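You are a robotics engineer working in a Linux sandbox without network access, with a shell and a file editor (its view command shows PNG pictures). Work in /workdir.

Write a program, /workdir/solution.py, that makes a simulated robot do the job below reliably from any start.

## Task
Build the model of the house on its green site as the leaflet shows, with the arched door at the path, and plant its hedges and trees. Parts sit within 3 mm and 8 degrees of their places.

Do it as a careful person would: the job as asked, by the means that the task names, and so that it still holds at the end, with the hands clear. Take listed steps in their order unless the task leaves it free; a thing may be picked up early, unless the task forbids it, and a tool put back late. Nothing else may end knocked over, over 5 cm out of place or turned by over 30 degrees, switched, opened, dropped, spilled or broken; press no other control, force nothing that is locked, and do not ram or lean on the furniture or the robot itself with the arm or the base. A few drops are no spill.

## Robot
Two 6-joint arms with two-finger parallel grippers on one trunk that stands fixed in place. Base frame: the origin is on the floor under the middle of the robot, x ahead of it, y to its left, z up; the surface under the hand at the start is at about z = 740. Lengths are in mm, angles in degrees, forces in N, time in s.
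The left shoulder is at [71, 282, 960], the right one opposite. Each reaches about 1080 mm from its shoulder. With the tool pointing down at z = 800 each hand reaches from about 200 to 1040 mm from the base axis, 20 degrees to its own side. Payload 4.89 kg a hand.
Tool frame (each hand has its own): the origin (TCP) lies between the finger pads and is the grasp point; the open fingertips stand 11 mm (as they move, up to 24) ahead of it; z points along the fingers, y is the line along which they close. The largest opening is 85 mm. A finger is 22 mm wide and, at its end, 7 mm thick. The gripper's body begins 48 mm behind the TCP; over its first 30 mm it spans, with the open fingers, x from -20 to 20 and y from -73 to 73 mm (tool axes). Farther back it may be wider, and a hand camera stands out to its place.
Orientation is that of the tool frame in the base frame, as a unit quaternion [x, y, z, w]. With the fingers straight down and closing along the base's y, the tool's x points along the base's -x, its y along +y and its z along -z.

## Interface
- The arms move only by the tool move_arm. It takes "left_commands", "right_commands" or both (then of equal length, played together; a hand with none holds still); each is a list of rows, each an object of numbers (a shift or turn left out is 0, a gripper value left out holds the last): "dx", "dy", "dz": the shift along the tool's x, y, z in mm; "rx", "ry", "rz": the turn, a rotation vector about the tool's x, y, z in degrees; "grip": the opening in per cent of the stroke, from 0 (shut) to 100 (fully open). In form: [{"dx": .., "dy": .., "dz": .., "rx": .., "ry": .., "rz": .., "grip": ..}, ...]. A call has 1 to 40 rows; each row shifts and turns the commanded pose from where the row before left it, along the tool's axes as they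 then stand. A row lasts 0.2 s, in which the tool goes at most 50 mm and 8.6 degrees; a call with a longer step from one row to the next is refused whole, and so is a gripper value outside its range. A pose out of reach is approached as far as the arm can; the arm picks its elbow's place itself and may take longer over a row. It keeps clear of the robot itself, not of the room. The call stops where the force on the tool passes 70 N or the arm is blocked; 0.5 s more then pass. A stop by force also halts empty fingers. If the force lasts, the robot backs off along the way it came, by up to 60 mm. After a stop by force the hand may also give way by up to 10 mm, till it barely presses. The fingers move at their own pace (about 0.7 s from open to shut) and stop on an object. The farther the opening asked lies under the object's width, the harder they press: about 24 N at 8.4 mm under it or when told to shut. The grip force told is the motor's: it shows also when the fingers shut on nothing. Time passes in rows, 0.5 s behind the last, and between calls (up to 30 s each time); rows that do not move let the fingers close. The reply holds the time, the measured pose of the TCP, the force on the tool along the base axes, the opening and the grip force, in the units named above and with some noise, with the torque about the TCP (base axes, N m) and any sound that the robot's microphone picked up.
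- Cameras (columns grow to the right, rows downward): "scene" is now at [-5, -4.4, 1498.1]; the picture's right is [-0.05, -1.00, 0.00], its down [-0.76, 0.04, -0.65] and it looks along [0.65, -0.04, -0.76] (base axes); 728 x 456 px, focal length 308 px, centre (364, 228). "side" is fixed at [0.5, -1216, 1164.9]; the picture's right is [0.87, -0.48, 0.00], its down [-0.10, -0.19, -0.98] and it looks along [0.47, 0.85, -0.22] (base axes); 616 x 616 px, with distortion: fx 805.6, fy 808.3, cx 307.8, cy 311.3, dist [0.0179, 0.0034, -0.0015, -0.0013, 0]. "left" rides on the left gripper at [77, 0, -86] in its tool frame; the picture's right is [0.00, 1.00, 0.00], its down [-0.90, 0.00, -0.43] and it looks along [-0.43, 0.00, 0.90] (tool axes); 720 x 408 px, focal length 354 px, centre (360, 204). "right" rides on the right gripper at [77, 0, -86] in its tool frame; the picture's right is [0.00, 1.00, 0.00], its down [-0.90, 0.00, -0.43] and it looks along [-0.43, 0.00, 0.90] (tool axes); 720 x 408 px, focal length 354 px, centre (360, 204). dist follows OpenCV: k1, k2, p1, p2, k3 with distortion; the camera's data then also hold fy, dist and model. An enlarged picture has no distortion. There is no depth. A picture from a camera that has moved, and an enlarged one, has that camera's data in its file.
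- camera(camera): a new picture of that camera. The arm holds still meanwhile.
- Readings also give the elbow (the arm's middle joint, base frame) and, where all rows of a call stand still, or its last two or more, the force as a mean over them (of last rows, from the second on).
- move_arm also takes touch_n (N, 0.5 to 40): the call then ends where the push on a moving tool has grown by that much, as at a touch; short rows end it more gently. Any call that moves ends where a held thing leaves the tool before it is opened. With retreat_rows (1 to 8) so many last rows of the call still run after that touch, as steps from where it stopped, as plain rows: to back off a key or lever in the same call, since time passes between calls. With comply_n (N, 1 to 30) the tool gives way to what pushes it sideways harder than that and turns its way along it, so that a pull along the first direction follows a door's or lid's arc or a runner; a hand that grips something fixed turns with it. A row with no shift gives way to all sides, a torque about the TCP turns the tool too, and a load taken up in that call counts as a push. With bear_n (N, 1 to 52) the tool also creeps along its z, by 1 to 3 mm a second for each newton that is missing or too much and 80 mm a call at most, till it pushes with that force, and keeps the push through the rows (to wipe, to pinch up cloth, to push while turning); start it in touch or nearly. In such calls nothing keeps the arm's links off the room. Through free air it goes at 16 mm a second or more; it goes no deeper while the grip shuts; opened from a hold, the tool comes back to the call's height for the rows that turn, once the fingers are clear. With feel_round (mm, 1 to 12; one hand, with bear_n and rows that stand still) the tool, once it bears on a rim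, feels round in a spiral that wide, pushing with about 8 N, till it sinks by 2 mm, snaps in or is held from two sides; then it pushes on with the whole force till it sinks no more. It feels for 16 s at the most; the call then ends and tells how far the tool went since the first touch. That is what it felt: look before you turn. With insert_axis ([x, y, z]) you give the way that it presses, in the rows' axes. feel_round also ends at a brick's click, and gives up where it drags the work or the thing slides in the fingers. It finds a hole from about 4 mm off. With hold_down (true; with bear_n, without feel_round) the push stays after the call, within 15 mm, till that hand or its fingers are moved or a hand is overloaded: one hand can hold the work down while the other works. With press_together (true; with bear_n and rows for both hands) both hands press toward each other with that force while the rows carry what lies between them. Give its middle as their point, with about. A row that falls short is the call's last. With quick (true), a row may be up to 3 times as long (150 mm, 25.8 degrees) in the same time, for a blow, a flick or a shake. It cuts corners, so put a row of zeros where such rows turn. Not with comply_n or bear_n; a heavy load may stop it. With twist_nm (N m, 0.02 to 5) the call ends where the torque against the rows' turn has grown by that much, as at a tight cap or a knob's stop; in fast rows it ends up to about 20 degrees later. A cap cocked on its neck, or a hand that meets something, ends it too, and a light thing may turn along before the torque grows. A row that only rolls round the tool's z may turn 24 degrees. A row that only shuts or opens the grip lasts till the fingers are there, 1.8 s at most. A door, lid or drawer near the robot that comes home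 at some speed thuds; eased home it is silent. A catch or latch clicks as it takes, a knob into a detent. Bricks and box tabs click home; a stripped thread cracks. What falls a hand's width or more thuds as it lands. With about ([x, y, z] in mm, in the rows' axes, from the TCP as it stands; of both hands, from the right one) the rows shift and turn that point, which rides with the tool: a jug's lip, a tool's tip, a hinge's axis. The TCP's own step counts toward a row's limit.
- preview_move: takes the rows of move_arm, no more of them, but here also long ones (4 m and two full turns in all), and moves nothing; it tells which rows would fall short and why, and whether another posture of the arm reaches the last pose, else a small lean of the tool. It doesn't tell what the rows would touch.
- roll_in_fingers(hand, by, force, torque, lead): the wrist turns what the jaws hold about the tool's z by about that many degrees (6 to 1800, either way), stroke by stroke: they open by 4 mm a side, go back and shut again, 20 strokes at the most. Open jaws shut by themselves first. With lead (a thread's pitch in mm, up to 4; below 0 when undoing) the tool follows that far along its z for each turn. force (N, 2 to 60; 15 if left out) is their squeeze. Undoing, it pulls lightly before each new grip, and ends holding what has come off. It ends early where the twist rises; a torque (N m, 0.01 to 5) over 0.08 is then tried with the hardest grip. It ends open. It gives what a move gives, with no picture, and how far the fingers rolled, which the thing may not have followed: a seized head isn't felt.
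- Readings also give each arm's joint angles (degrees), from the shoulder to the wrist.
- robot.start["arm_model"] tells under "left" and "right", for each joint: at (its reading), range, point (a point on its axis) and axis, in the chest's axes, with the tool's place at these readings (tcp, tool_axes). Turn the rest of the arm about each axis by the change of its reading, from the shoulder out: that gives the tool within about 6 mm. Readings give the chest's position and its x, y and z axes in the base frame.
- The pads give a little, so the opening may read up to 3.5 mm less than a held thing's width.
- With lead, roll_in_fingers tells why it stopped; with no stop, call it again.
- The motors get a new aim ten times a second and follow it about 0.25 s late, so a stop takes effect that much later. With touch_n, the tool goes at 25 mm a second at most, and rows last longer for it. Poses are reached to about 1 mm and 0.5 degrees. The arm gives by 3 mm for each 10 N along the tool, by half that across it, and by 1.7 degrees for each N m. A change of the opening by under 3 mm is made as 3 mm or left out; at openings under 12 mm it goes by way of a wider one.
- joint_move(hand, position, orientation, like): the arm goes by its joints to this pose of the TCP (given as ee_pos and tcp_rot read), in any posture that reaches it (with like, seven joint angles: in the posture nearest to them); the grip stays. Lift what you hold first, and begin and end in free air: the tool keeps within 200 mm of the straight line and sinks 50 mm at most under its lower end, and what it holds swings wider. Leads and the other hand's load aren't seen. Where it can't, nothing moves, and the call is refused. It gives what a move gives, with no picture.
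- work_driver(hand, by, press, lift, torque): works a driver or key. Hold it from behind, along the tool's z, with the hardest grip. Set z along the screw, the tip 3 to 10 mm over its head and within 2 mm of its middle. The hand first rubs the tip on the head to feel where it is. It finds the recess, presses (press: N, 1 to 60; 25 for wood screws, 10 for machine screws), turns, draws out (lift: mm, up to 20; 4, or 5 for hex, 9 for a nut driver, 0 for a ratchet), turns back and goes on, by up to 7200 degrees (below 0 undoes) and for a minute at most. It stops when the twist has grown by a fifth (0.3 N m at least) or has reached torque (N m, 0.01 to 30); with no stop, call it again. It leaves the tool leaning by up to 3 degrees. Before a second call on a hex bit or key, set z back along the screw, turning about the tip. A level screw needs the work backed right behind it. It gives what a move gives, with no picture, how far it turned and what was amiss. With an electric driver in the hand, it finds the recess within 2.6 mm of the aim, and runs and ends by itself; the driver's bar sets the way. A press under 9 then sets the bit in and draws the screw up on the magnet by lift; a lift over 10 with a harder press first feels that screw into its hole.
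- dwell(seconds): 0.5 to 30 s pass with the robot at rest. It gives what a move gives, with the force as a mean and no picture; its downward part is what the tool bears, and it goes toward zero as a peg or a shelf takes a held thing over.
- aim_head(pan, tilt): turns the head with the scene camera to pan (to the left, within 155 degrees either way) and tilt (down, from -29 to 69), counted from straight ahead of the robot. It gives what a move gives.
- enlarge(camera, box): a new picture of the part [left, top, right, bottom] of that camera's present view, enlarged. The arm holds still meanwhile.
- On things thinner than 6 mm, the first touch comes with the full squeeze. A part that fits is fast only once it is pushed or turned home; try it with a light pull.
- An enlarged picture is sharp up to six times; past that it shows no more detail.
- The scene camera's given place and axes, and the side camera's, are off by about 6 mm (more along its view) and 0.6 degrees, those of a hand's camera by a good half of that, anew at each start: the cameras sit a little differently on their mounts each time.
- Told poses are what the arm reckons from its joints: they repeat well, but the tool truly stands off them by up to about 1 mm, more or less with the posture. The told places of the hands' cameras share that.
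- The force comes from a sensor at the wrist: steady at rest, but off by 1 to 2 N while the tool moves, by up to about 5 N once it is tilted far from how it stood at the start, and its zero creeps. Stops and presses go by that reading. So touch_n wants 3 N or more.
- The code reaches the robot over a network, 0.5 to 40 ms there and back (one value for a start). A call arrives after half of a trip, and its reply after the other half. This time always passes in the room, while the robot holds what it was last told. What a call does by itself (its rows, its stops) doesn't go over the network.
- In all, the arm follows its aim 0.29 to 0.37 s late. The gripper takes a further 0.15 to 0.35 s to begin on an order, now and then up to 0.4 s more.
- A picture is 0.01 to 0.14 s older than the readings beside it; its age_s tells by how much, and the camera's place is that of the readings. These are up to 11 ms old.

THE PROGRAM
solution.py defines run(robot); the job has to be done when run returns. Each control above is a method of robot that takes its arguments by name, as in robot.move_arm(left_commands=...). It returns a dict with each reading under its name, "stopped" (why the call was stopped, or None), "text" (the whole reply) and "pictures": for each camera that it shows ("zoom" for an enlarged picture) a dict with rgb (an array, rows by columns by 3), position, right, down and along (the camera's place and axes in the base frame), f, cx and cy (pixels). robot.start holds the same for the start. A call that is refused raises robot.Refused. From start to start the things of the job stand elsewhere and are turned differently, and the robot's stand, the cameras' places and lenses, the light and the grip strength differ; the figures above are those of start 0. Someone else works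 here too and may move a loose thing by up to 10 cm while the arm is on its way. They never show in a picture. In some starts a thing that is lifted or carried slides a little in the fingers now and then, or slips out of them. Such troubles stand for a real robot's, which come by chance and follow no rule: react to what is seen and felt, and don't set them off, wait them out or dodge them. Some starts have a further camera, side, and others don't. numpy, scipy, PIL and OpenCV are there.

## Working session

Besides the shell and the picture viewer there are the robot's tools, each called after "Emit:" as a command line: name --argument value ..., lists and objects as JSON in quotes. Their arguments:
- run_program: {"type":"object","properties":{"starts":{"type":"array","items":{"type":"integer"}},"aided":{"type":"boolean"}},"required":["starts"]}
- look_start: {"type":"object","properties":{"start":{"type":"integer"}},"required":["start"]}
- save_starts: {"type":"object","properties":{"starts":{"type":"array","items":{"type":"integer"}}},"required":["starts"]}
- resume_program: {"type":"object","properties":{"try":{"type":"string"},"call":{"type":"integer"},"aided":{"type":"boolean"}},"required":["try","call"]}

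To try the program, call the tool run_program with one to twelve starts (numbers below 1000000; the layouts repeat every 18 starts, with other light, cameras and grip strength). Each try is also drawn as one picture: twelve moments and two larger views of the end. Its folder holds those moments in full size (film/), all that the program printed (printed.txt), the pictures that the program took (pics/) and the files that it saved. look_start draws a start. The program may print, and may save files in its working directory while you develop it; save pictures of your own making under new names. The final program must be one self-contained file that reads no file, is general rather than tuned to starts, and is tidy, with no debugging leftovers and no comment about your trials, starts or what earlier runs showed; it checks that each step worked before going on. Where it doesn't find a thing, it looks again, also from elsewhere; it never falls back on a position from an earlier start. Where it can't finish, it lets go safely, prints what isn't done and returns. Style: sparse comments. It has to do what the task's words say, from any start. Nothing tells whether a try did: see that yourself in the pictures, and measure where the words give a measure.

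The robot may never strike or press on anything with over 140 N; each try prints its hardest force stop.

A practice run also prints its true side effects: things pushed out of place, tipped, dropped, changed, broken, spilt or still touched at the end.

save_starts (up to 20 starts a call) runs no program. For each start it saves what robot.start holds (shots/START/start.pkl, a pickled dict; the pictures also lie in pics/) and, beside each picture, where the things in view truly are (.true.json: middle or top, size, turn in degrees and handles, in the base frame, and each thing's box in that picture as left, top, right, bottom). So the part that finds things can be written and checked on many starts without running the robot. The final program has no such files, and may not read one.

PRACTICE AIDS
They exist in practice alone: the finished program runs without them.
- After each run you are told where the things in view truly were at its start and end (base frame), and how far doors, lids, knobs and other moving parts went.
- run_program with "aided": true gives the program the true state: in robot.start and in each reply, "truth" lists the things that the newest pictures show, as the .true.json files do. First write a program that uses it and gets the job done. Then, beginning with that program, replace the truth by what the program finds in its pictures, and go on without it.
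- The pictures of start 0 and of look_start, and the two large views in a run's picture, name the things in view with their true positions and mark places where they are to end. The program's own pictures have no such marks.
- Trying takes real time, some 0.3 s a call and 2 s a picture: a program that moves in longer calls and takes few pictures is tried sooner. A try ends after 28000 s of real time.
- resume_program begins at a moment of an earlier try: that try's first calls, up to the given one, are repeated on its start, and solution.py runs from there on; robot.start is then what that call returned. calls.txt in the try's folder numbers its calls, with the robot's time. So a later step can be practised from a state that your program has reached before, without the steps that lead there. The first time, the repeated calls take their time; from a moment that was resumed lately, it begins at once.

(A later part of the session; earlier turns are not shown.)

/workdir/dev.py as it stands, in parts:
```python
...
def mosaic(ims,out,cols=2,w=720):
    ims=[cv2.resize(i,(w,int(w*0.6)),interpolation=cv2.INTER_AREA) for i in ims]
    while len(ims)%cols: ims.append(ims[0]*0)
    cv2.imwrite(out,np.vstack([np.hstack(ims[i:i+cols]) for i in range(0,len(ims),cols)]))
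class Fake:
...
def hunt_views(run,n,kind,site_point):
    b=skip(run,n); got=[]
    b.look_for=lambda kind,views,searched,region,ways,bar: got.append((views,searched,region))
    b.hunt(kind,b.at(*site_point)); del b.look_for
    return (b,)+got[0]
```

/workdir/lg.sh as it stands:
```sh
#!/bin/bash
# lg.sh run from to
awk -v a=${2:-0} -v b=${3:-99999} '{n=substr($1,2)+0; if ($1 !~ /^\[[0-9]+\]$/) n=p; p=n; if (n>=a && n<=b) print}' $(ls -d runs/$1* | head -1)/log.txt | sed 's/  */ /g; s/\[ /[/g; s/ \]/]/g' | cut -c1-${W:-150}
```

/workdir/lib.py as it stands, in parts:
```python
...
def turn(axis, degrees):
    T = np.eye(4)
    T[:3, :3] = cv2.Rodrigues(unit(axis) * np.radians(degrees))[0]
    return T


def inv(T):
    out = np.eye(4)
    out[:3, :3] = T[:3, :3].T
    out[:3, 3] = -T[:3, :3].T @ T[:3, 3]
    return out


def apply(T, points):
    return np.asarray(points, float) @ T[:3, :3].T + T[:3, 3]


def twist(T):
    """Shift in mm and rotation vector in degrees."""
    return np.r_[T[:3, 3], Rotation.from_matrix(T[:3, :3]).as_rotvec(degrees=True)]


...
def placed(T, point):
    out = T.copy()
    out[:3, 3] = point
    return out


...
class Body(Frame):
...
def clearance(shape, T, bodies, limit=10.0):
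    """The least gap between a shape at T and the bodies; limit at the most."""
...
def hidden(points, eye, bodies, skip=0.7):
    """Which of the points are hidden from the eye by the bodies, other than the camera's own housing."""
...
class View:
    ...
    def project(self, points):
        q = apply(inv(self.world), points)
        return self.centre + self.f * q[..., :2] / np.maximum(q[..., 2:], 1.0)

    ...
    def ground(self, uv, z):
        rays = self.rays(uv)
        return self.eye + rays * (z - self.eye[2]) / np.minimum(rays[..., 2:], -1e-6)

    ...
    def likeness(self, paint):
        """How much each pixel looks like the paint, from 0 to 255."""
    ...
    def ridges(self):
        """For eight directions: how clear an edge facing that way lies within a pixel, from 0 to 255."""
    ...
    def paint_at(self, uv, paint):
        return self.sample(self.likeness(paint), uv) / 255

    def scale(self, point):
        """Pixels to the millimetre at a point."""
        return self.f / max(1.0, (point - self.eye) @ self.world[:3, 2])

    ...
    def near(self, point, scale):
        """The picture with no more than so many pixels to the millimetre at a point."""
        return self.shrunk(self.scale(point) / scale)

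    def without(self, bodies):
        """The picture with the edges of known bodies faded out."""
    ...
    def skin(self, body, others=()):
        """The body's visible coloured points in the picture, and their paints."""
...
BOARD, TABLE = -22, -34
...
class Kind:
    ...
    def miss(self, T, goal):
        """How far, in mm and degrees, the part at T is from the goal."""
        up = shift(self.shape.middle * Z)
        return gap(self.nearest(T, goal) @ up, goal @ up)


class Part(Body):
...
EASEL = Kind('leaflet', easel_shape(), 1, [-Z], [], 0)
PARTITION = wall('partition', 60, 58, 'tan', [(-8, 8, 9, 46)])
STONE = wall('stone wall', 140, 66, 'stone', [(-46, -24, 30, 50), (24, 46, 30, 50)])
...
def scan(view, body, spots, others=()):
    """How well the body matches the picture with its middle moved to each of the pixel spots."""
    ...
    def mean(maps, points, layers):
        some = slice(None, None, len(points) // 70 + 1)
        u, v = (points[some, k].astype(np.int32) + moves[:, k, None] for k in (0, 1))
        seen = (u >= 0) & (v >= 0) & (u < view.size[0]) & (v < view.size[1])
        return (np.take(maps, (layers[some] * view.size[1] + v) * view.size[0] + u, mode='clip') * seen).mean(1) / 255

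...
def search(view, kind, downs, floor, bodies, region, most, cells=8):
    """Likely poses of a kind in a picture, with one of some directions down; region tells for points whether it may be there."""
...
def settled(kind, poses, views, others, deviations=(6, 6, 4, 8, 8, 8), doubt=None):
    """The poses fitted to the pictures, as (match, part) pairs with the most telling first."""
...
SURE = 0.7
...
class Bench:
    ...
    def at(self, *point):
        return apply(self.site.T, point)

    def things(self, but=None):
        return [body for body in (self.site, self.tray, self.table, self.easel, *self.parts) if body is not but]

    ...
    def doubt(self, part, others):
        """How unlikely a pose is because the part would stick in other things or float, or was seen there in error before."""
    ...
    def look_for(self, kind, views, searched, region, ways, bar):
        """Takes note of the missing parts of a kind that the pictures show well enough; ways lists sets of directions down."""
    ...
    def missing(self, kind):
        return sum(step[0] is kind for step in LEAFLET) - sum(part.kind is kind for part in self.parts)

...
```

```bash
cd /workdir && sed -n '/^class View/,/^def fit/p' src/a_core.py
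```

```text
class View:
    """One picture; its camera is the told pose, then a slack of its own, then the mount's correction."""

    def __init__(self, picture, mount, covers=(), play=(0.3, 0.03)):
        told = shift(picture['position'])
        told[:3, :3] = Rotation.from_matrix(np.c_[picture['right'], picture['down'], picture['along']]).as_matrix()
        self.slack = Frame(told)
        self.slack.anchor = told
        self.play = np.repeat(play, 3)
        self.mount = mount
        self.f, self.centre = float(picture['f']), np.array([picture['cx'], picture['cy']], float)
        self.rgb = np.ascontiguousarray(np.asarray(picture['rgb'])[:, :, :3])
        self.covers = list(covers)
        self.cache = {}

    @property
    def size(self):
        return np.array(self.rgb.shape[1::-1])

    @property
    def world(self):
        return self.slack.T @ self.mount.T

    @property
    def eye(self):
        return self.world[:3, 3]

    def project(self, points):
        q = apply(inv(self.world), points)
        return self.centre + self.f * q[..., :2] / np.maximum(q[..., 2:], 1.0)

    def inside(self, uv, margin=2):
        return ((uv > margin) & (uv < self.size - margin)).all(-1)

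    def rays(self, uv):
        q = (np.asarray(uv, float) - self.centre) / self.f
        return np.concatenate([q, np.ones_like(q[..., :1])], -1) @ self.world[:3, :3].T

    def ground(self, uv, z):
        rays = self.rays(uv)
        return self.eye + rays * (z - self.eye[2]) / np.minimum(rays[..., 2:], -1e-6)

    def cached(self, key, make):
        if key not in self.cache:
            self.cache[key] = make()
        return self.cache[key]

    @property
    def smooth(self):
        return self.cached('smooth', lambda: cv2.GaussianBlur(self.rgb.astype(np.float32), (0, 0), 0.7))

    @property
    def grain(self):
        def measure():
            step = (self.smooth[:, 2:] - self.smooth[:, :-2])[::3, ::3] / 2
            return max(0.4, float(np.median(np.linalg.norm(step, axis=-1))))
        return self.cached('grain', measure)

    @property
    def tones(self):
        def measure():
            r, g, b = np.log(self.smooth + 4).transpose(2, 0, 1)
            light = np.maximum(r, np.maximum(g, b))
            return np.dstack([r - g, b - g, light - np.percentile(light[::4, ::4], 90)])
        return self.cached('tones', measure)

    def likeness(self, paint):
        """How much each pixel looks like the paint, from 0 to 255."""
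        def measure():
            shade, light, spreads = map(np.array, PAINTS[paint])
            bright = self.tones[..., 2]
            lit = np.clip((bright - shade[2]) / (light[2] - shade[2]), 0, 1)[..., None]
            off = (self.tones[..., :2] - self.mount.white - shade[:2] - lit * (light - shade)[:2]) / spreads
            misfit = (off ** 2).sum(-1) + ((bright - np.clip(bright, shade[2] - 0.35, light[2] + 0.65)) / 0.2) ** 2
            return np.round(255 / (1 + (misfit / 2) ** 2)).astype(np.uint8)
        return self.cached((paint, *self.mount.white), measure)

    @property
    def ridges(self):
        """For eight directions: how clear an edge facing that way lies within a pixel, from 0 to 255."""
        def measure():
            gx, gy = (cv2.Sobel(self.smooth, -1, *d, scale=1 / 8) for d in ((1, 0), (0, 1)))
            xx, yy, xy = (cv2.GaussianBlur(a.sum(-1), (0, 0), 0.7) for a in (gx * gx, gy * gy, gx * gy))
            way = np.arctan2(2 * xy, xx - yy) / 2
            strength = np.hypot(2 * xy, xx - yy) ** 0.5
            clear = np.clip((strength - 1.3 * self.grain) / (1.5 * self.grain + 0.025 * self.smooth.max(-1)), 0, 1)
            layers = (np.round(255 * clear * np.cos(way - k * np.pi / 8) ** 8).astype(np.uint8) for k in range(8))
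            return np.stack([cv2.dilate(layer, np.ones((3, 3))) for layer in layers])
        return self.cached('ridges', measure)

    def edge_at(self, uv, normals):
        u, v = np.moveaxis(np.clip(uv, 0, self.size - 1).astype(int), -1, 0)
        return self.ridges[facing(normals), v, u] / 255

    def paint_at(self, uv, paint):
        return self.sample(self.likeness(paint), uv) / 255

    def scale(self, point):
        """Pixels to the millimetre at a point."""
        return self.f / max(1.0, (point - self.eye) @ self.world[:3, 2])

    def shrunk(self, by):
        steps = int(round(2 * np.log2(max(by, 1))))

        def make():
            small, factor = copy.copy(self), 2 ** (-steps / 2)
            small.rgb = cv2.resize(self.rgb, None, fx=factor, fy=factor, interpolation=cv2.INTER_AREA)
            small.f, small.centre, small.cache = self.f * factor, self.centre * factor, {'grain': max(0.5, self.grain * 0.8)}
            return small
        return self.cached(steps, make) if steps else self

    def near(self, point, scale):
        """The picture with no more than so many pixels to the millimetre at a point."""
        return self.shrunk(self.scale(point) / scale)

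    def without(self, bodies):
        """The picture with the edges of known bodies faded out."""
        known, view = np.zeros_like(self.ridges), copy.copy(self)
        for body in bodies:
            _, uv, normals, _ = self.outline(body, bodies, 1.5, 0, FAINT)
            u, v = uv.astype(int).T
            for aside in (-1, 0, 1):
                known[(facing(normals) + aside) % 8, v, u] = 1
        known = np.stack([cv2.dilate(layer, np.ones((7, 7))) for layer in known])
        view.cache = dict(self.cache, ridges=np.where(known, self.ridges // 3, self.ridges))
        return view

    def shows(self, body):
        return self.inside(self.project(body.middle), -body.shape.radius * self.scale(body.middle) / 2)

    def skin(self, body, others=()):
        """The body's visible coloured points in the picture, and their paints."""
        W = body.world
        points, normals = apply(W, body.shape.skin[:, :3]), body.shape.skin[:, 3:] @ W[:3, :3].T
        uv = self.project(points)
        keep = np.flatnonzero(self.inside(uv) & ((normals * unit(self.eye - points)).sum(1) > 0.2))
        keep = keep[~hidden(points[keep], self.eye, [body, *others, *self.covers], 2.5)]
        return uv[keep], body.shape.paint[keep]

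    def sample(self, image, uv):
        flat = (uv.reshape(-1, 2) - 0.5).astype(np.float32)
        flat = np.pad(flat, ((0, -len(flat) % 1024), (0, 0))).reshape(-1, 1024, 2)
        got = cv2.remap(image, flat, None, cv2.INTER_LINEAR, borderMode=cv2.BORDER_REPLICATE)
        return got.reshape(-1, *image.shape[2:])[:uv.size // 2].reshape(uv.shape[:-1] + image.shape[2:])

    def outline(self, body, others=(), spacing=5.0, apart=2.5, sharp=1.0):
        """The body's visible edge points: in its own frame, in the picture, their normals there, and edge numbers."""
        W, e = body.world, body.shape.edges
        to_eye = apply(inv(W), self.eye) - e[:, :3]
        first, second = (to_eye * e[:, 6:9]).sum(1) > 0, (to_eye * e[:, 9:12]).sum(1) > 0
        e = e[np.where(e[:, 12] >= sharp, first | second, first ^ second)]
        uv = self.project(apply(W, e[:, :3]))
        keep = self.inside(uv, 4)
        e, uv = e[keep], uv[keep]
        along = unit(self.project(apply(W, e[:, :3] + 0.1 * e[:, 3:6])) - uv)
        cell = np.floor(uv / min(spacing, 2.5)).astype(np.int64)
        keep = np.unique(e[:, 13].astype(np.int64) * 1000000 + cell[:, 0] * 1000 + cell[:, 1], return_index=True)[1]
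        covers = [body] + [b for b in list(others) + self.covers if b is not body]
        keep = keep[~hidden(apply(W, e[keep, :3]), self.eye, covers)]
        e, uv, along = e[keep], uv[keep], along[keep]
        keep = np.ones(len(e), bool)
        if apart and len(e):
            i, j = cKDTree(uv).query_pairs(apart + 1.5, output_type='ndarray').T
            across = np.abs(along[i, 0] * (uv[j] - uv[i])[:, 1] - along[i, 1] * (uv[j] - uv[i])[:, 0])
            crowded = (e[i, 13] != e[j, 13]) & (np.abs((along[i] * along[j]).sum(1)) > 0.9) & (across > 0.6) & (across < apart)
            keep[i[crowded]] = keep[j[crowded]] = False
        e, uv, along = e[keep], uv[keep], along[keep]
        cell = np.floor(uv / spacing).astype(np.int64)
        keep = np.unique(e[:, 13].astype(np.int64) * 1000000 + cell[:, 0] * 1000 + cell[:, 1], return_index=True)[1]
        return e[keep, :3], uv[keep], along[keep] @ [[0, 1], [-1, 0]], e[keep, 13]

    def steps(self, uv, normals, reach, count=3):
        """Offsets along the normals to the strongest colour steps near each point, and their strengths."""
        s = np.arange(-int(reach) - 2, int(reach) + 3)
        along = normals @ [[0, -1], [1, 0]]
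        grid = uv[:, None, None] + s[:, None, None] * normals[:, None, None] + np.array([-1.8, -0.6, 0.6, 1.8])[:, None] * along[:, None, None]
        profile = self.sample(self.smooth, grid).mean(2)
        slope = np.linalg.norm(profile[:, 2:] - profile[:, :-2], axis=-1) / 2
        left, mid, right = slope[:, :-2], slope[:, 1:-1], slope[:, 2:]
        peak = np.where((mid >= left) & (mid > right) & (mid > 1.7 * self.grain), mid, 0)
        peak[peak < 0.15 * peak.max(1, keepdims=True)] = 0
        offset = s[2:-2] + 0.5 * (left - right) / np.minimum(left - 2 * mid + right, -1e-6)
        best = np.argsort(-peak, 1)[:, :count]
        strength = np.take_along_axis(peak, best, 1) / self.grain
        return np.where(strength > 0, np.take_along_axis(offset, best, 1), 1e3), strength


class Result:
    def __init__(self):
        self.seen = {}  # (view, body): points looked for, points found
        self.spread = {}  # frame: covariance of its twist

    def share(self, body=None, view=None):
        rows = [n for (v, b), n in self.seen.items() if body in (None, b) and view in (None, v)]
        return sum(n[1] for n in rows) / max(1, sum(n[0] for n in rows))

    def found(self, body=None, view=None):
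        return sum(n[1] for (v, b), n in self.seen.items() if body in (None, b) and view in (None, v))


def fit(pairs, free, others=(), reaches=(8, 4, 2.5), spacing=5.0):
```

```bash
cd /workdir && cat > t24.py <<'E'
from dev import *
b,views,searched,region=hunt_views('031_start503',54,PARTITION,(-84,290.7,0))
others=b.things(); kind=PARTITION
t=[t for t in b.robot.R[63]['truth'] if t['name']=='partition'][0]
R=turn(Z,t['yaw'])@turn(X,-t['tilt']); T=placed(R,t['centre']-apply(R,PARTITION.shape.middle))
m,best=settled(PARTITION,[T],views,others)[0]
floor=b.at(0,0,BOARD)[2]; ims=[]
for view in searched:
    shape, centre = kind.shape, view.ground(view.size / 2, floor); bodies=others
    view = view.near(centre, 24 / shape.radius).without(bodies)
    spots = np.mgrid[1:view.size[0]:2, 1:view.size[1]:2].reshape(2, -1).T
    points = view.ground(spots, floor + 25)
    size = max(3, int(shape.radius * view.scale(centre)))
    colour = view.likeness(shape.colour) / 255; c0=colour.copy()
    colour = cv2.blur(colour, (size, size))[spots[:, 1], spots[:, 0]]
    busy = cv2.blur(view.ridges.max(0) / 255, (2 * size, 2 * size))[spots[:, 1], spots[:, 0]]
    fill = 0.6 * np.median(np.ptp(shape.hull, axis=0)) / shape.radius
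    promise = np.where(region(points) & (colour > 0.1), np.minimum(colour, fill) * np.minimum(busy, 0.4), 0)
    k=np.linalg.norm(spots-view.project(best.middle),axis=1).argmin()
    print('rank',(promise>promise[k]).sum(),(promise>0).sum(),promise[k],promise.max(),colour[k],busy[k],fill, view.size)
    s=scan(view,Body(shape,best.T),spots); print('score at true',s[k],s.max(),spots[s.argmax()],spots[k])
    P=np.zeros(view.size[::-1].astype(int)); P[spots[:,1],spots[:,0]]=promise/promise.max()
    g=lambda a:cv2.cvtColor((np.clip(a,0,1)*255).astype(np.uint8),cv2.COLOR_GRAY2BGR)
    ims+=[g(c0),g(view.ridges.max(0)/255),g(cv2.dilate(P,np.ones((2,2))))]
mosaic(ims,'v/b.jpg',3,600)
E
python3 t24.py
```

```text
rank 290 3241 0.2906869414432436 0.3327516448386951 0.726717353608109 0.5660975501311636 0.8318791120967378 [257 161]
score at true 0.9616378915202445 1.054348357524828 [93 77] [93 75]
rank 854 8685 0.32394290196078446 0.3327516448386951 0.809857254901961 0.6494290196078434 0.8318791120967378 [509 288]
score at true 1.0926483320600968 1.1343697478991597 [301 151] [301 153]
rank 800 9016 0.3164385882352939 0.3327516448386951 0.7910964705882347 0.6467858823529405 0.8318791120967378 [509 288]
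score at true 1.2880277676287908 1.2880277676287908 [261 111] [261 111]
```

View /workdir/v/b.jpg

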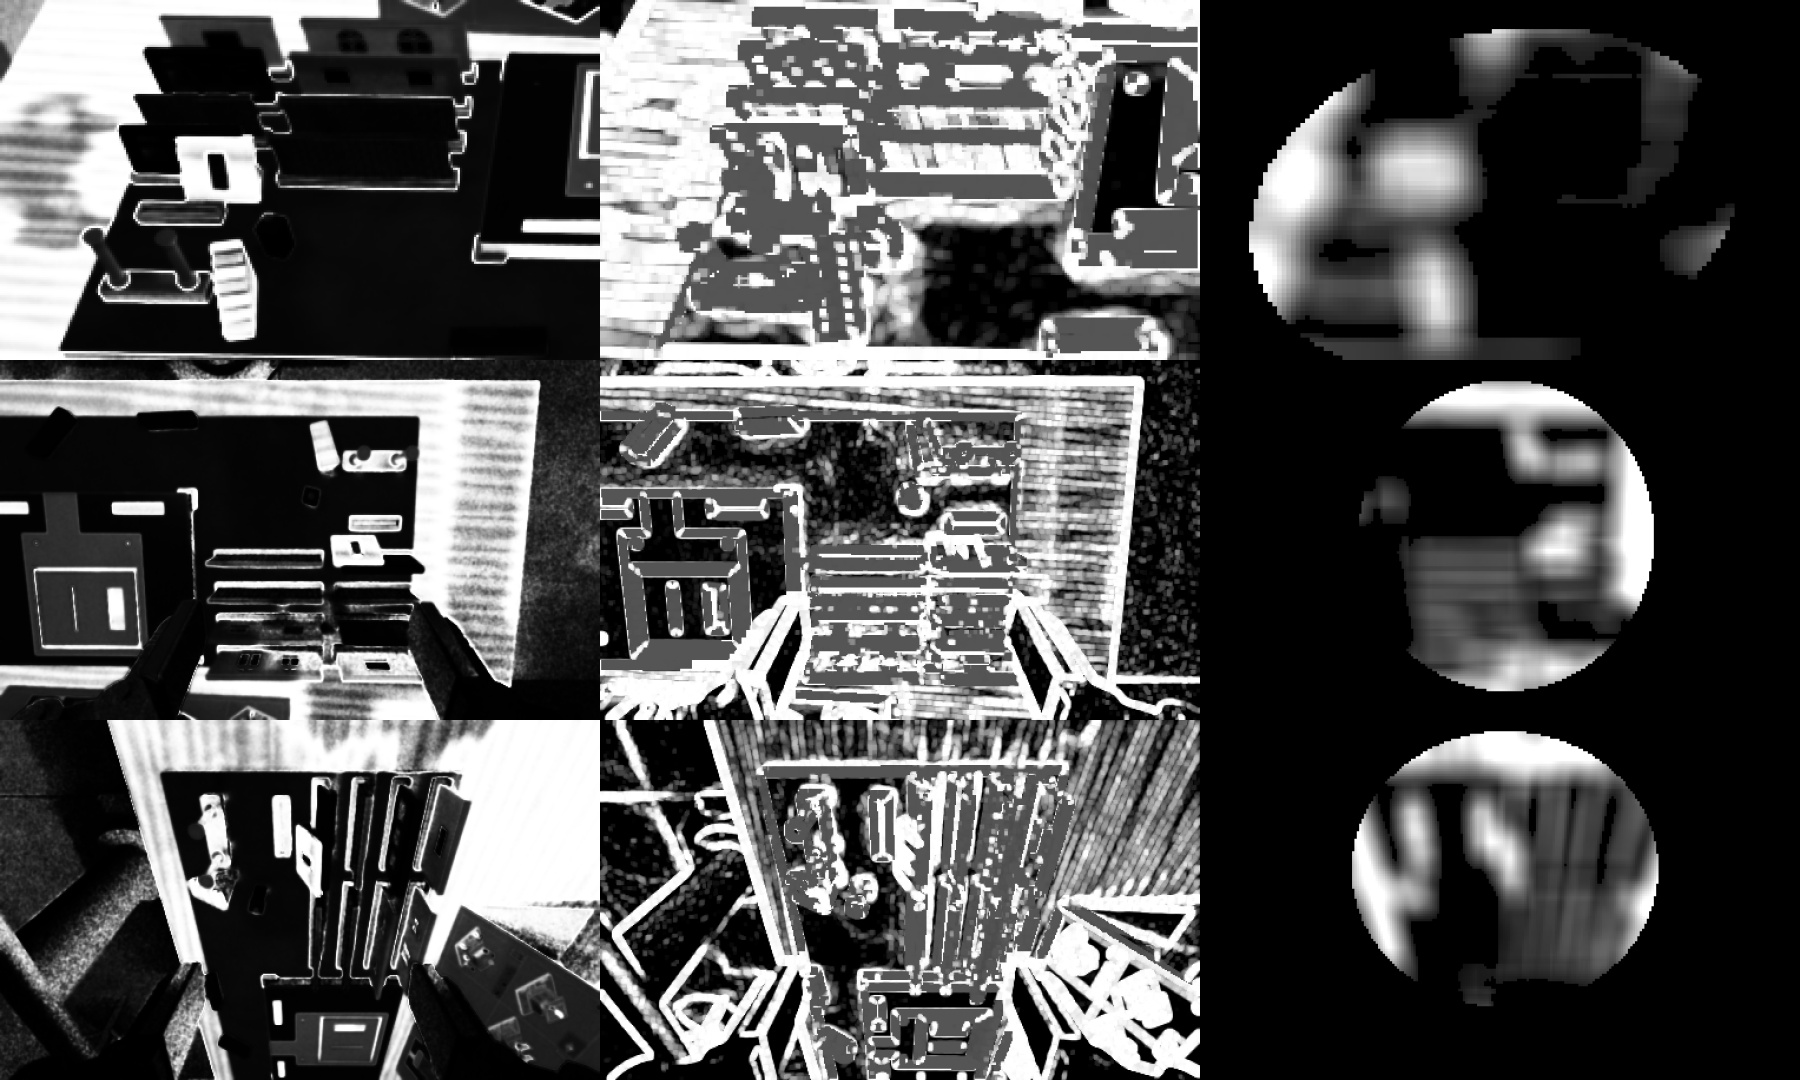

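```bash
cd /workdir && W=170 ./lg.sh 031_start504 175 260 | grep -vE "send|grip |measure|in hand" | head -40; sed -n '/^class Shape/,/^class View/p' src/a_core.py
```

```text
[181] TEST DROP stone wall 26 [49.1 0.3 75.3]
[181] TROUBLE it slipped out of the fingers
[192] HUNT 83s stone wall missing 1
[195] SURVEY 2s missing []
[195] STEP 2 stone wall
[195] plan 4s None
[202] STAND UP True [62.5 243. -18.8 0.1 0.2 -90.1]
[219] TROUBLE stopped on the way
[223] PUT DOWN
[234] HUNT 100s stone wall missing 0 (array([-96.4, 240. , 11.2]), 0, array([-132.3, 221.1, -21.2, 15.]))
[237] SURVEY 55s missing []
[237] STEP 2 stone wall
[237] plan 0s left 8.8 [0. 0. 39.] w6 stance 2.1 t0 o16
[241] inspect 1s [-96.4 240.3 -22. 0.1 0. 89.6] [-132.3 221.5 -21.4 15.]
[241] plan 0s left 8.4 [0. 0. 39.] w6 stance 1.7 t0 o16
class Shape:
    """Convex solids that hide things, edge points to fit, and coloured surface points."""

    def __init__(self, colour=None):
        self.colour = colour
        self.solids = []
        self.edges = np.zeros((0, 14))  # point, direction, two face normals, sharpness (0: seen only as an outline), number
        self.skin = np.zeros((0, 6))  # point, normal
        self.paint = np.zeros(0, 'U8')

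    def solid(self, points):
        points = np.asarray(points, float)
        middle = (points.min(0) + points.max(0)) / 2
        self.solids.append((hull_planes(points), middle, np.linalg.norm(points - middle, axis=1).max(), points))
        return self

    def edge(self, a, b, n1, n2=None, sharp=1.0, trim=1.0, joined=False):
        a, b = np.asarray(a, float), np.asarray(b, float)
        length = np.linalg.norm(b - a)
        trim = min(trim, length / 3)
        count = max(1, int(round(length - 2 * trim)))
        at = (trim + (np.arange(count) + 0.5) * (length - 2 * trim) / count) / length
        number = self.edges[-1, 13] + (not joined) if len(self.edges) else 0
        rest = np.r_[unit(b - a), unit(n1), unit(n1 if n2 is None else n2), sharp, number]
        self.edges = np.vstack([self.edges, np.c_[a + at[:, None] * (b - a), np.tile(rest, (count, 1))]])
        return self

    def outline(self, points, normal, closed=True):
        points = list(points)
        for a, b in zip(points, points[1:] + points[:1] * closed):
            self.edge(a, b, normal)
        return self

    def rect(self, x, y, z):
        return self.outline([(x[0], y[0], z), (x[1], y[0], z), (x[1], y[1], z), (x[0], y[1], z)], Z)

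    def ring(self, x, y, z, r, first=(0, 1), second=(0, 1), sharp=True):
        """A circle about z between two faces, each given by the outward and upward parts of its normal."""
        for k in range(24):
            a, b, m = (np.array([np.cos(t), np.sin(t), 0]) for t in (np.array([0, 1, 0.5]) + k) * np.pi / 12)
            normals = [m * out + Z * up for out, up in (first, second)]
            self.edge((x, y, z) + a * r * 1.005, (x, y, z) + b * r * 1.005, *normals, sharp, 0, k > 0)
        return self

    def dots(self, points, normals, colour):
        points = np.reshape(points, (-1, 3))
        if colour:
            self.skin = np.vstack([self.skin, np.c_[points, np.broadcast_to(normals, points.shape)]])
            self.paint = np.r_[self.paint, [colour] * len(points)]
        return self

    def patch(self, x, y, z, normal, colour):
        def spread(lo, hi):
            count = int(np.clip((hi - lo) // 6, 1, 7))
            return lo + (np.arange(count) + 0.5) * (hi - lo) / count
        return self.dots(corners(spread(*x), spread(*y), spread(*z)), normal, colour)

    def box(self, x, y, z, colour=None, foot=True):
        limits = np.array([x, y, z], float)
        self.solid(corners(x, y, z))
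        for k in range(3):
            i, j = (k + 1) % 3, (k + 2) % 3
            for si, sj in itertools.product((0, 1), repeat=2):
                a = limits[:, 0].copy()
                a[i], a[j] = limits[i, si], limits[j, sj]
                b = a.copy()
                b[k] = limits[k, 1]
                if foot or b[2] > limits[2, 0]:
                    self.edge(a, b, np.eye(3)[i] * (2 * si - 1), np.eye(3)[j] * (2 * sj - 1))
            for side in (0, 1):
                face = limits.copy()
                face[k] = limits[k, side]
                self.patch(*face, np.eye(3)[k] * (2 * side - 1), colour)
        return self

    def lathe(self, profile, colour=None, rims=(True, True)):
        """A convex body of revolution about z from (z, radius) pairs."""
        t = np.arange(36) * np.pi / 18
        out = np.c_[np.cos(t), np.sin(t), 0 * t]
        self.solid([d * r + Z * z for z, r in profile for d in out[::3]])
        for (z0, r0), (z1, r1) in zip(profile, profile[1:]):
            normals = unit((out + np.roll(out, 1, 0)) / 2 * (z1 - z0) + Z * (r0 - r1))
            for k, d in enumerate(out):
                self.edge(d * r0 + Z * z0, d * r1 + Z * z1, normals[k], normals[(k + 1) % 36], False, 0.6, k > 0)
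            count = max(1, int((z1 - z0) // 8))
            for f in (np.arange(count) + 0.5) / count:
                self.dots(out[::4] * (r0 + f * (r1 - r0)) + Z * (z0 + f * (z1 - z0)), normals[::4], colour)
        for (z0, r0), (z1, r1), (z2, r2) in zip(profile, profile[1:], profile[2:]):
            self.ring(0, 0, z1, r1, (z1 - z0, r0 - r1), (z2 - z1, r1 - r2), False)
        for wanted, (z, r), up in zip(rims, (profile[0], profile[-1]), (-1, 1)):
            if wanted:
                self.ring(0, 0, z, r, (0, up), (1, 0)).dots((0, 0, z), up * Z, colour)
        return self

    @cached_property
    def hull(self):
        return np.vstack([solid[3] for solid in self.solids])

    @cached_property
    def bounds(self):
        return np.array([self.hull.min(0), self.hull.max(0)])

    @cached_property
    def middle(self):
        return self.bounds.mean(0)

    @cached_property
    def radius(self):
        return np.linalg.norm(self.hull - self.middle, axis=1).max()

    @cached_property
    def cloud(self):
        """Points along the edges of the solids, and their middles."""
        out = []
        for _, _, radius, points in self.solids:
            for i, j in {tuple(sorted(p)) for face in ConvexHull(points).simplices for p in itertools.combinations(face, 2)}:
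                count = int(np.linalg.norm(points[i] - points[j]) / max(4, radius / 12)) + 2
                out.append(np.linspace(points[i], points[j], count))
            out.append([points.mean(0)])
        out = np.vstack(out)
        return out[np.unique((out / 2).round(), axis=0, return_index=True)[1]]

    def distance(self, points, limit):
        """The least distance of the points from the solids, negative inside; limit at the most."""
        points = points[(np.abs(points - self.middle) < self.bounds[1] - self.middle + max(limit, 0)).all(1)]
        for planes, middle, radius, _ in self.solids if len(points) else ():
            to = points - middle
            near = points[np.einsum('ij,ij->i', to, to) < (radius + max(limit, 0)) ** 2]
            if len(near):
                limit = min(limit, (near @ planes[:, :3].T + planes[:, 3]).max(1).min())
        return limit


class Body(Frame):
    def __init__(self, shape, T=None, parent=None):
        super().__init__(T, parent)
        self.shape = shape

    @property
    def middle(self):
        return apply(self.world, self.shape.middle)


def clearance(shape, T, bodies, limit=10.0):
    """The least gap between a shape at T and the bodies; limit at the most."""
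    for body in bodies:
        other, to_other = body.shape, inv(body.world) @ T
        hull, (low, high) = apply(to_other, shape.hull), other.bounds
        if max((hull.min(0) - high).max(), (low - hull.max(0)).max()) < max(limit, 0):
            limit = other.distance(apply(to_other, shape.cloud), limit)
            limit = shape.distance(apply(inv(to_other), other.cloud), limit)
    return limit


def hidden(points, eye, bodies, skip=0.7):
    """Which of the points are hidden from the eye by the bodies, other than the camera's own housing."""
    out = np.zeros(len(points), bool)
    ways = eye - points
    far = np.linalg.norm(ways, axis=1)
    ways = ways / far[:, None]
    for body in bodies:
        W = body.world
        p, d, lens = apply(inv(W), points), ways @ W[:3, :3], np.r_[apply(inv(W), eye), 1]
        for planes, middle, radius, _ in body.shape.solids:
            to = middle - p
            along = (to * d).sum(1)
            near = np.flatnonzero(((to * to).sum(1) - along ** 2 < radius ** 2) & (along > -radius) & ~out)
            if len(near) and (planes @ lens).max() > 10:
                height = p[near] @ planes[:, :3].T + planes[:, 3] + 0.15
                rate = d[near] @ planes[:, :3].T
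                t = -height / np.where(np.abs(rate) < 1e-9, 1e-9, rate)
                enter = np.maximum(np.where(rate <= -1e-9, t, -np.inf).max(1), skip)
                leave = np.minimum(np.where(rate > -1e-9, t, np.inf).min(1), far[near])
                out[near[leave > enter]] = True
    return out


# ---------------------------------------------------------------- pictures

# Log red and log blue over green, and log brightness, all against white: in the shade, in the light, and their spreads.
PAINTS = {
    'lawn': ((-0.12, -0.8, -0.9), (-0.28, -0.75, -0.2), (0.14, 0.22)),
    'white': ((0.3, -0.22, -1.1), (0, 0.04, -0.1), (0.12, 0.14)),
    'stone': ((0.53, -0.2, -1.9), (0.1, 0, -0.7), (0.12, 0.14)),
    'rust': ((1.05, -0.35, -1.9), (0.65, -0.8, -0.5), (0.19, 0.24)),
    'blue': ((0.03, 0.26, -1.6), (-0.41, 0.42, -0.3), (0.2, 0.18)),
    'tan': ((0.35, -0.47, -1.1), (0.14, -0.3, -0.2), (0.13, 0.17)),
    'oak': ((0.48, -0.52, -1.3), (0.22, -0.48, -0.2), (0.15, 0.21)),
    'brick': ((1.27, -0.13, -1.9), (1.14, -0.4, -0.4), (0.28, 0.23)),
    'leaf': ((-0.02, -0.5, -2.6), (-0.35, -0.65, -1), (0.19, 0.26)),
    'crown': ((-0.12, -0.85, -2.2), (-0.56, -0.9, -0.7), (0.18, 0.25)),
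    'slate': ((0.54, -0.03, -2.5), (0.17, 0.08, -1.15), (0.11, 0.11)),
    'bark': ((0.7, -0.1, -2.9), (0.65, -0.3, -1.5), (0.3, 0.3)),
    'dark': ((0.3, 0, -4), (0.3, 0, -1.8), (0.6, 0.6)),
}


def facing(normals):
    """Which of eight directions each normal in a picture is nearest to."""
    return np.round(np.arctan2(normals[:, 1], normals[:, 0]) * 8 / np.pi).astype(int) % 8


class Mount(Frame):
    """How a camera truly sits, and what white looks like to it."""

    def __init__(self, T=None):
        super().__init__(T)
        self.anchor = np.eye(4)
        self.white = np.array([0.06, -0.13])


class View:
```

```bash
cd /workdir && python3 - <<'E'
from dev import *
f=Fake('runs/031_start504',0)
ns=[n for n in sorted(f.files) if 182<=n<=200][:9]
ims=[cv2.imread(f.files[n]) for n in ns]
print(ns, [t for t in f.R[ns[4]]['truth'] if t['name'] in('stone wall','arched wall')])
mosaic(ims,'v/b.jpg',3,640)
E
ls runs/031_start504/o | grep -E "^(18|19|20)[0-9]_"
```

```text
[185, 186, 187, 189, 191, 193, 194, 195] [{'name': 'arched wall', 'centre': [763.0, 192.0, 788.0], 'size': [140.0, 6.0, 66.0], 'yaw': -90.0, 'tilt': 0, 'foot_top_z': [755.0, 821.0]}, {'name': 'stone wall', 'centre': [749.0, -30.0, 807.0], 'size': [140.0, 6.0, 66.0], 'yaw': 74.0, 'tilt': 0, 'foot_top_z': [774.0, 840.0]}]
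182_hunt.pkl
192_survey.pkl
195_step.pkl
204_measure_load.pkl
208_measure_load.pkl
```

View /workdir/v/b.jpg

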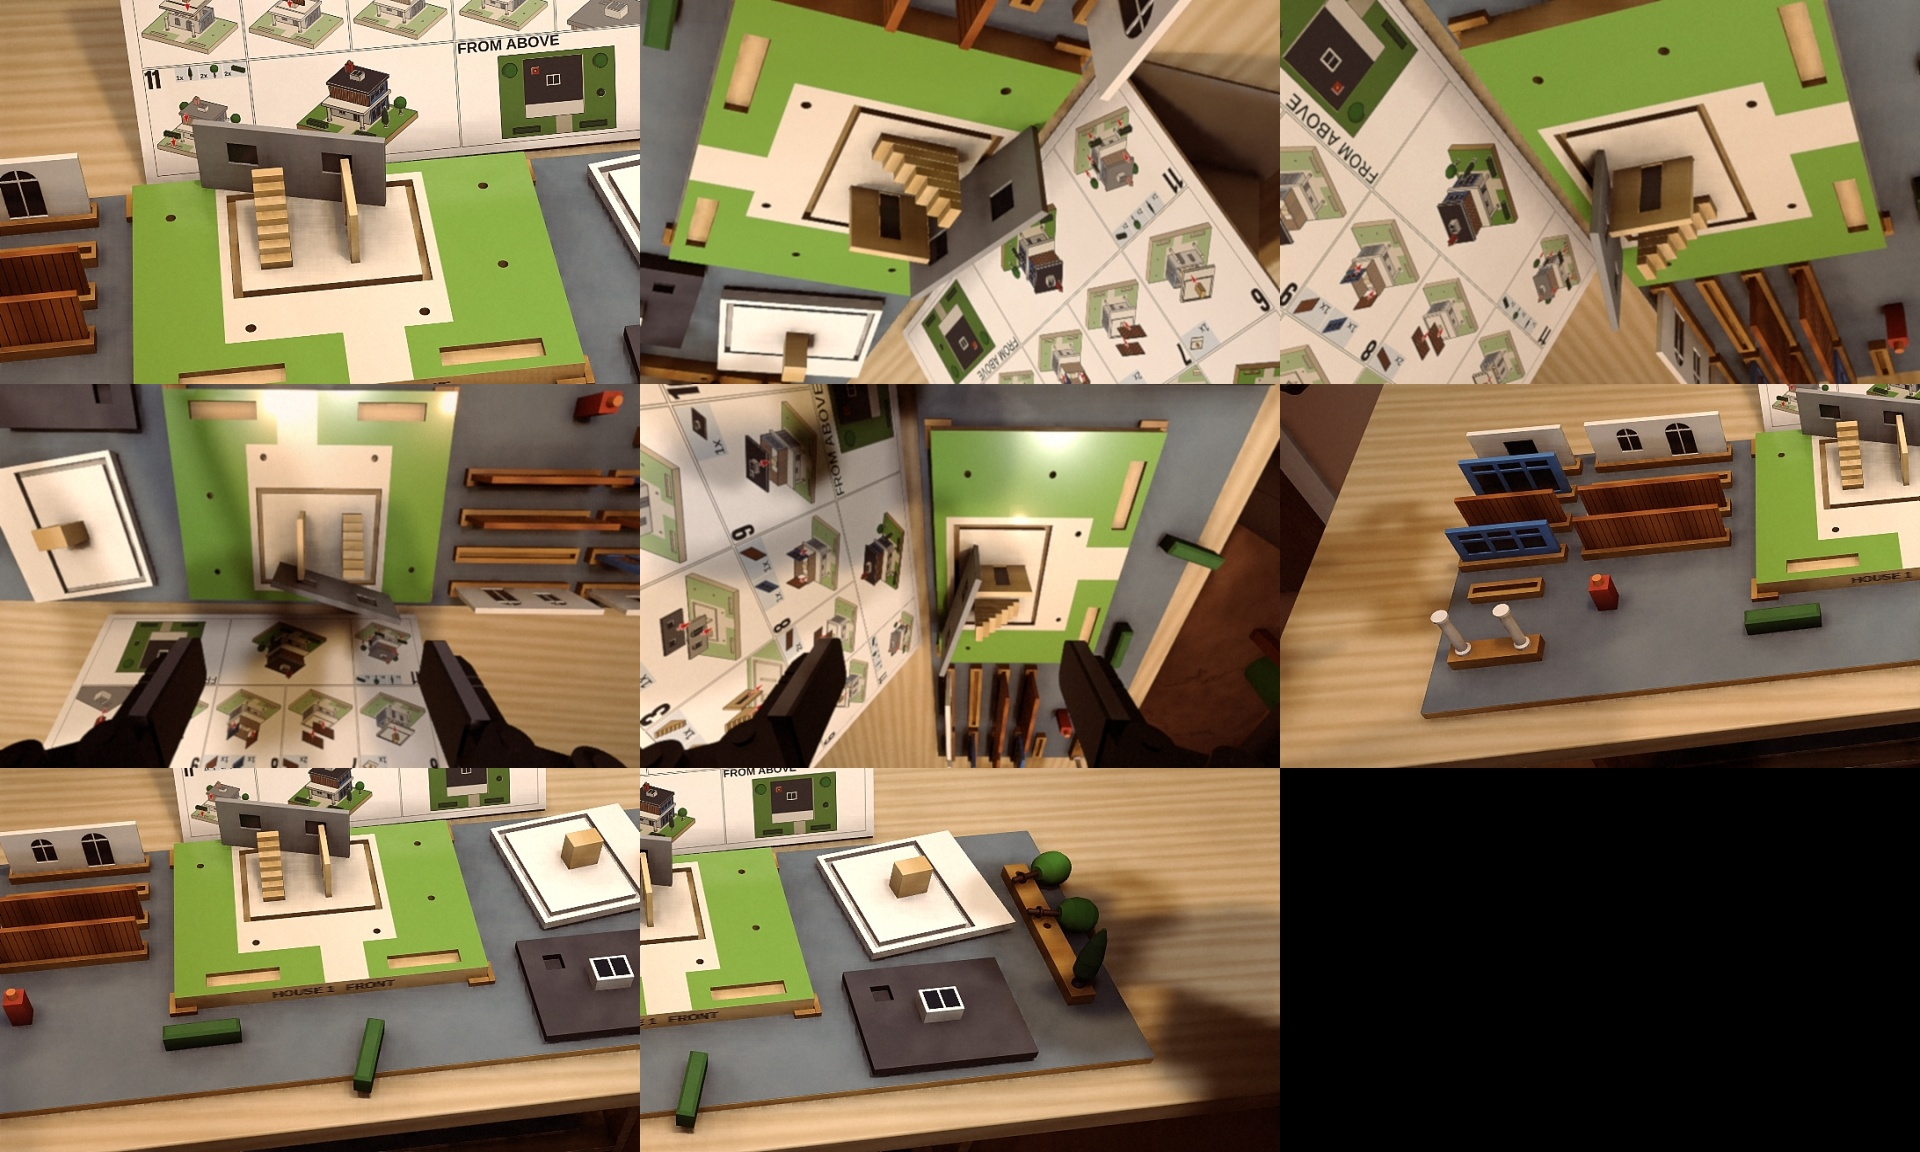

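```bash
cd /workdir && cat > t25.py <<'E'
from dev import *
kind=STONE
b,views,searched,region=hunt_views('031_start504',182,kind,(49,0,0))
others=b.things()
t=[t for t in b.robot.R[191]['truth'] if t['name']=='stone wall'][0]
R=turn(Z,t['yaw']); T=placed(R,t['centre']-apply(R,kind.shape.middle))
m,best=settled(kind,[T],views,others)[0]; p=best
print(m.edges,m.colours,m.quality,b.doubt(p,others),twist(inv(b.site.T)@p.T), clearance(p.shape,p.T,others,25))
for v in views:
    d,paints=v.skin(best,others); print(len(d), [(c,v.paint_at(d[paints==c],c).mean().round(2)) for c in set(paints)])
floor=b.at(0,0,BOARD)[2]; ims=[]
for view in searched:
    P=search(view,kind,kind.rests,floor,others,region,9,21)
    print([ (round(np.linalg.norm(view.project(apply(T,kind.shape.middle))-view.project(best.middle))),round(kind.miss(T,best.T)[1]),round(kind.miss(T,best.T)[0])) for T in P])
    shape, centre = kind.shape, view.ground(view.size / 2, floor); bodies=others
    view = view.near(centre, 32 / shape.radius).without(bodies)
    spots = np.mgrid[1:view.size[0]:2, 1:view.size[1]:2].reshape(2, -1).T
    points = view.ground(spots, floor + 25)
    size = max(3, int(shape.radius * view.scale(centre)))
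    colour = view.likeness(shape.colour) / 255; c0=colour.copy()
    colour = cv2.blur(colour, (size, size))[spots[:, 1], spots[:, 0]]
    busy = cv2.blur(view.ridges.max(0) / 255, (2 * size, 2 * size))[spots[:, 1], spots[:, 0]]
    fill = 0.6 * np.median(np.ptp(shape.hull, axis=0)) / shape.radius
    promise = np.where(region(points) & (colour > 0.1), np.minimum(colour, fill) * np.minimum(busy, 0.4), 0)
    leaflet = [body for body in bodies if body.shape is EASEL.shape]
    promise[hidden(points, view.eye, view.covers) | hidden(view.ground(spots, floor - 25), view.eye, leaflet)] = 0
    k=np.linalg.norm(spots-view.project(best.middle),axis=1).argmin()
    print('rank',(promise>promise[k]).sum(),(promise>0).sum(),promise[k],promise.max(),colour[k],busy[k],fill, view.size)
    s=scan(view,Body(shape,best.T),spots); print('score at true',s[k],s.max(),spots[s.argmax()],spots[k])
    P=np.zeros(view.size[::-1].astype(int)); P[spots[:,1],spots[:,0]]=promise/promise.max()
    g=lambda a:cv2.cvtColor((np.clip(a,0,1)*255).astype(np.uint8),cv2.COLOR_GRAY2BGR)
    ims+=[g(c0),g(view.ridges.max(0)/255),g(cv2.dilate(P,np.ones((2,2))))]
mosaic(ims,'v/b.jpg',3,600)
E
python3 t25.py
```

```text
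0.9174997369251816 0.5593837535014006 0.8100649418980472 0.0 [49.18 19.99 -0.25 -0.41 -0.35 73.63] -0.3085047359348608
56 [(np.str_('dark'), np.float64(0.98)), (np.str_('stone'), np.float64(0.69))]
58 [(np.str_('dark'), np.float64(1.0)), (np.str_('stone'), np.float64(0.66))]
14 [(np.str_('stone'), np.float64(0.45))]
61 [(np.str_('dark'), np.float64(0.98)), (np.str_('stone'), np.float64(0.35))]
21 [(np.str_('stone'), np.float64(0.45))]
[(106, 81, 69), (186, 90, 186), (13, 2, 10), (66, 119, 48), (53, 96, 40), (209, 51, 183), (93, 59, 61), (197, 2, 168), (196, 93, 218)]
rank 1676 1676 0.0 0.20452761145612916 0.6770208083233289 0.7885554221688686 0.5113190286403229 [182 114]
score at true 1.1633604826546005 1.2050920060331825 [67 25] [83 49]
[(76, 89, 76), (64, 54, 65), (18, 29, 19), (24, 93, 84), (92, 16, 90), (42, 36, 45), (20, 96, 42), (139, 24, 172), (65, 108, 98)]
rank 0 3610 0.20452761145612916 0.20452761145612916 0.5154864149516559 0.7260213543636002 0.5113190286403229 [360 204]
score at true 0.6606162464985994 1.024140989729225 [211 173] [189 111]
[(80, 16, 162), (0, 6, 2), (140, 9, 139), (106, 9, 108), (49, 24, 61), (46, 16, 92), (218, 9, 201), (72, 16, 117), (71, 16, 75)]
rank 1480 3082 0.13716055384504588 0.20452761145612916 0.3429013846126147 0.6527179099371611 0.5113190286403229 [360 204]
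score at true 0.8165179918121095 1.1651734539969834 [ 97 143] [179 121]
```

```bash
cd /workdir && cat > t26.py <<'E'
from dev import *
import lib
kind=STONE
b,views,searched,region=hunt_views('031_start504',182,kind,(49,0,0))
_s=lib.settled
def s(kind,poses,*a,**k):
    r=_s(kind,poses,*a,**k)
    print('settled',len(poses))
    for m,p in r[:9]: print('  ',round(m.edges,2),round(m.colours,2),round(m.quality,2),round(m.length),twist(inv(b.site.T)@p.T).round(0),round(b.doubt(p,b.things()),2))
    return r
lib.settled=s
b.look_for(kind,views,searched,region,[kind.rests],SURE+0.02)
print(b.missing(kind))
E
python3 t26.py
```

```text
settled 29
   0.72 0.57 0.65 599 [49. 20. -2. -1.  1. 68.] 0.03
   0.55 0.56 0.55 695 [44. 20. -0. -2. -1. 74.] 0.01
   0.47 0.53 0.48 509 [51.  0. -8. -0. -1. 90.] 0.0
   0.47 0.53 0.48 509 [51.  0. -8. -0. -1. 90.] 0.0
   0.48 0.63 0.48 633 [ 97.  20. -34.  -0.   1.  97.] 0.05
   0.45 0.46 0.36 64 [124. -18. -35. -82. -35.  34.] 0.09
   0.4 0.65 0.44 604 [ 98. -19. -34.   2.  -2.  91.] 0.04
   0.43 0.62 0.42 577 [ 99.  89. -37.  -0.   2.  89.] 0.06
   0.39 0.5 0.39 613 [  85. -180.  -25.   -1.    0.   82.] 0.03
settled 8
   0.78 0.56 0.65 651 [49. 18. -1. -3.  3. 69.] 0.06
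   0.66 0.52 0.61 710 [49. 19. -0. -5. -4. 73.] 0.0
   0.46 0.53 0.48 506 [51.  1. -8. -0. -1. 90.] 0.0
   0.46 0.48 0.33 55 [126. -18. -36. -81. -38.  35.] 0.13
   0.48 0.6 0.44 621 [ 95.  22. -33.  -0.   3. -82.] 0.08
   0.42 0.62 0.41 577 [ 98.  89. -37.   0.   3.  89.] 0.07
   0.38 0.63 0.41 617 [ 96. -18. -34.   1.   4. -90.] 0.04
   0.4 0.53 0.36 613 [  86. -182.  -27.   -3.    2.   83.] 0.07
settled 1
   0.63 0.52 0.49 627 [ 48.  22.  61. 143. 100.  -1.] 0.11
1
```

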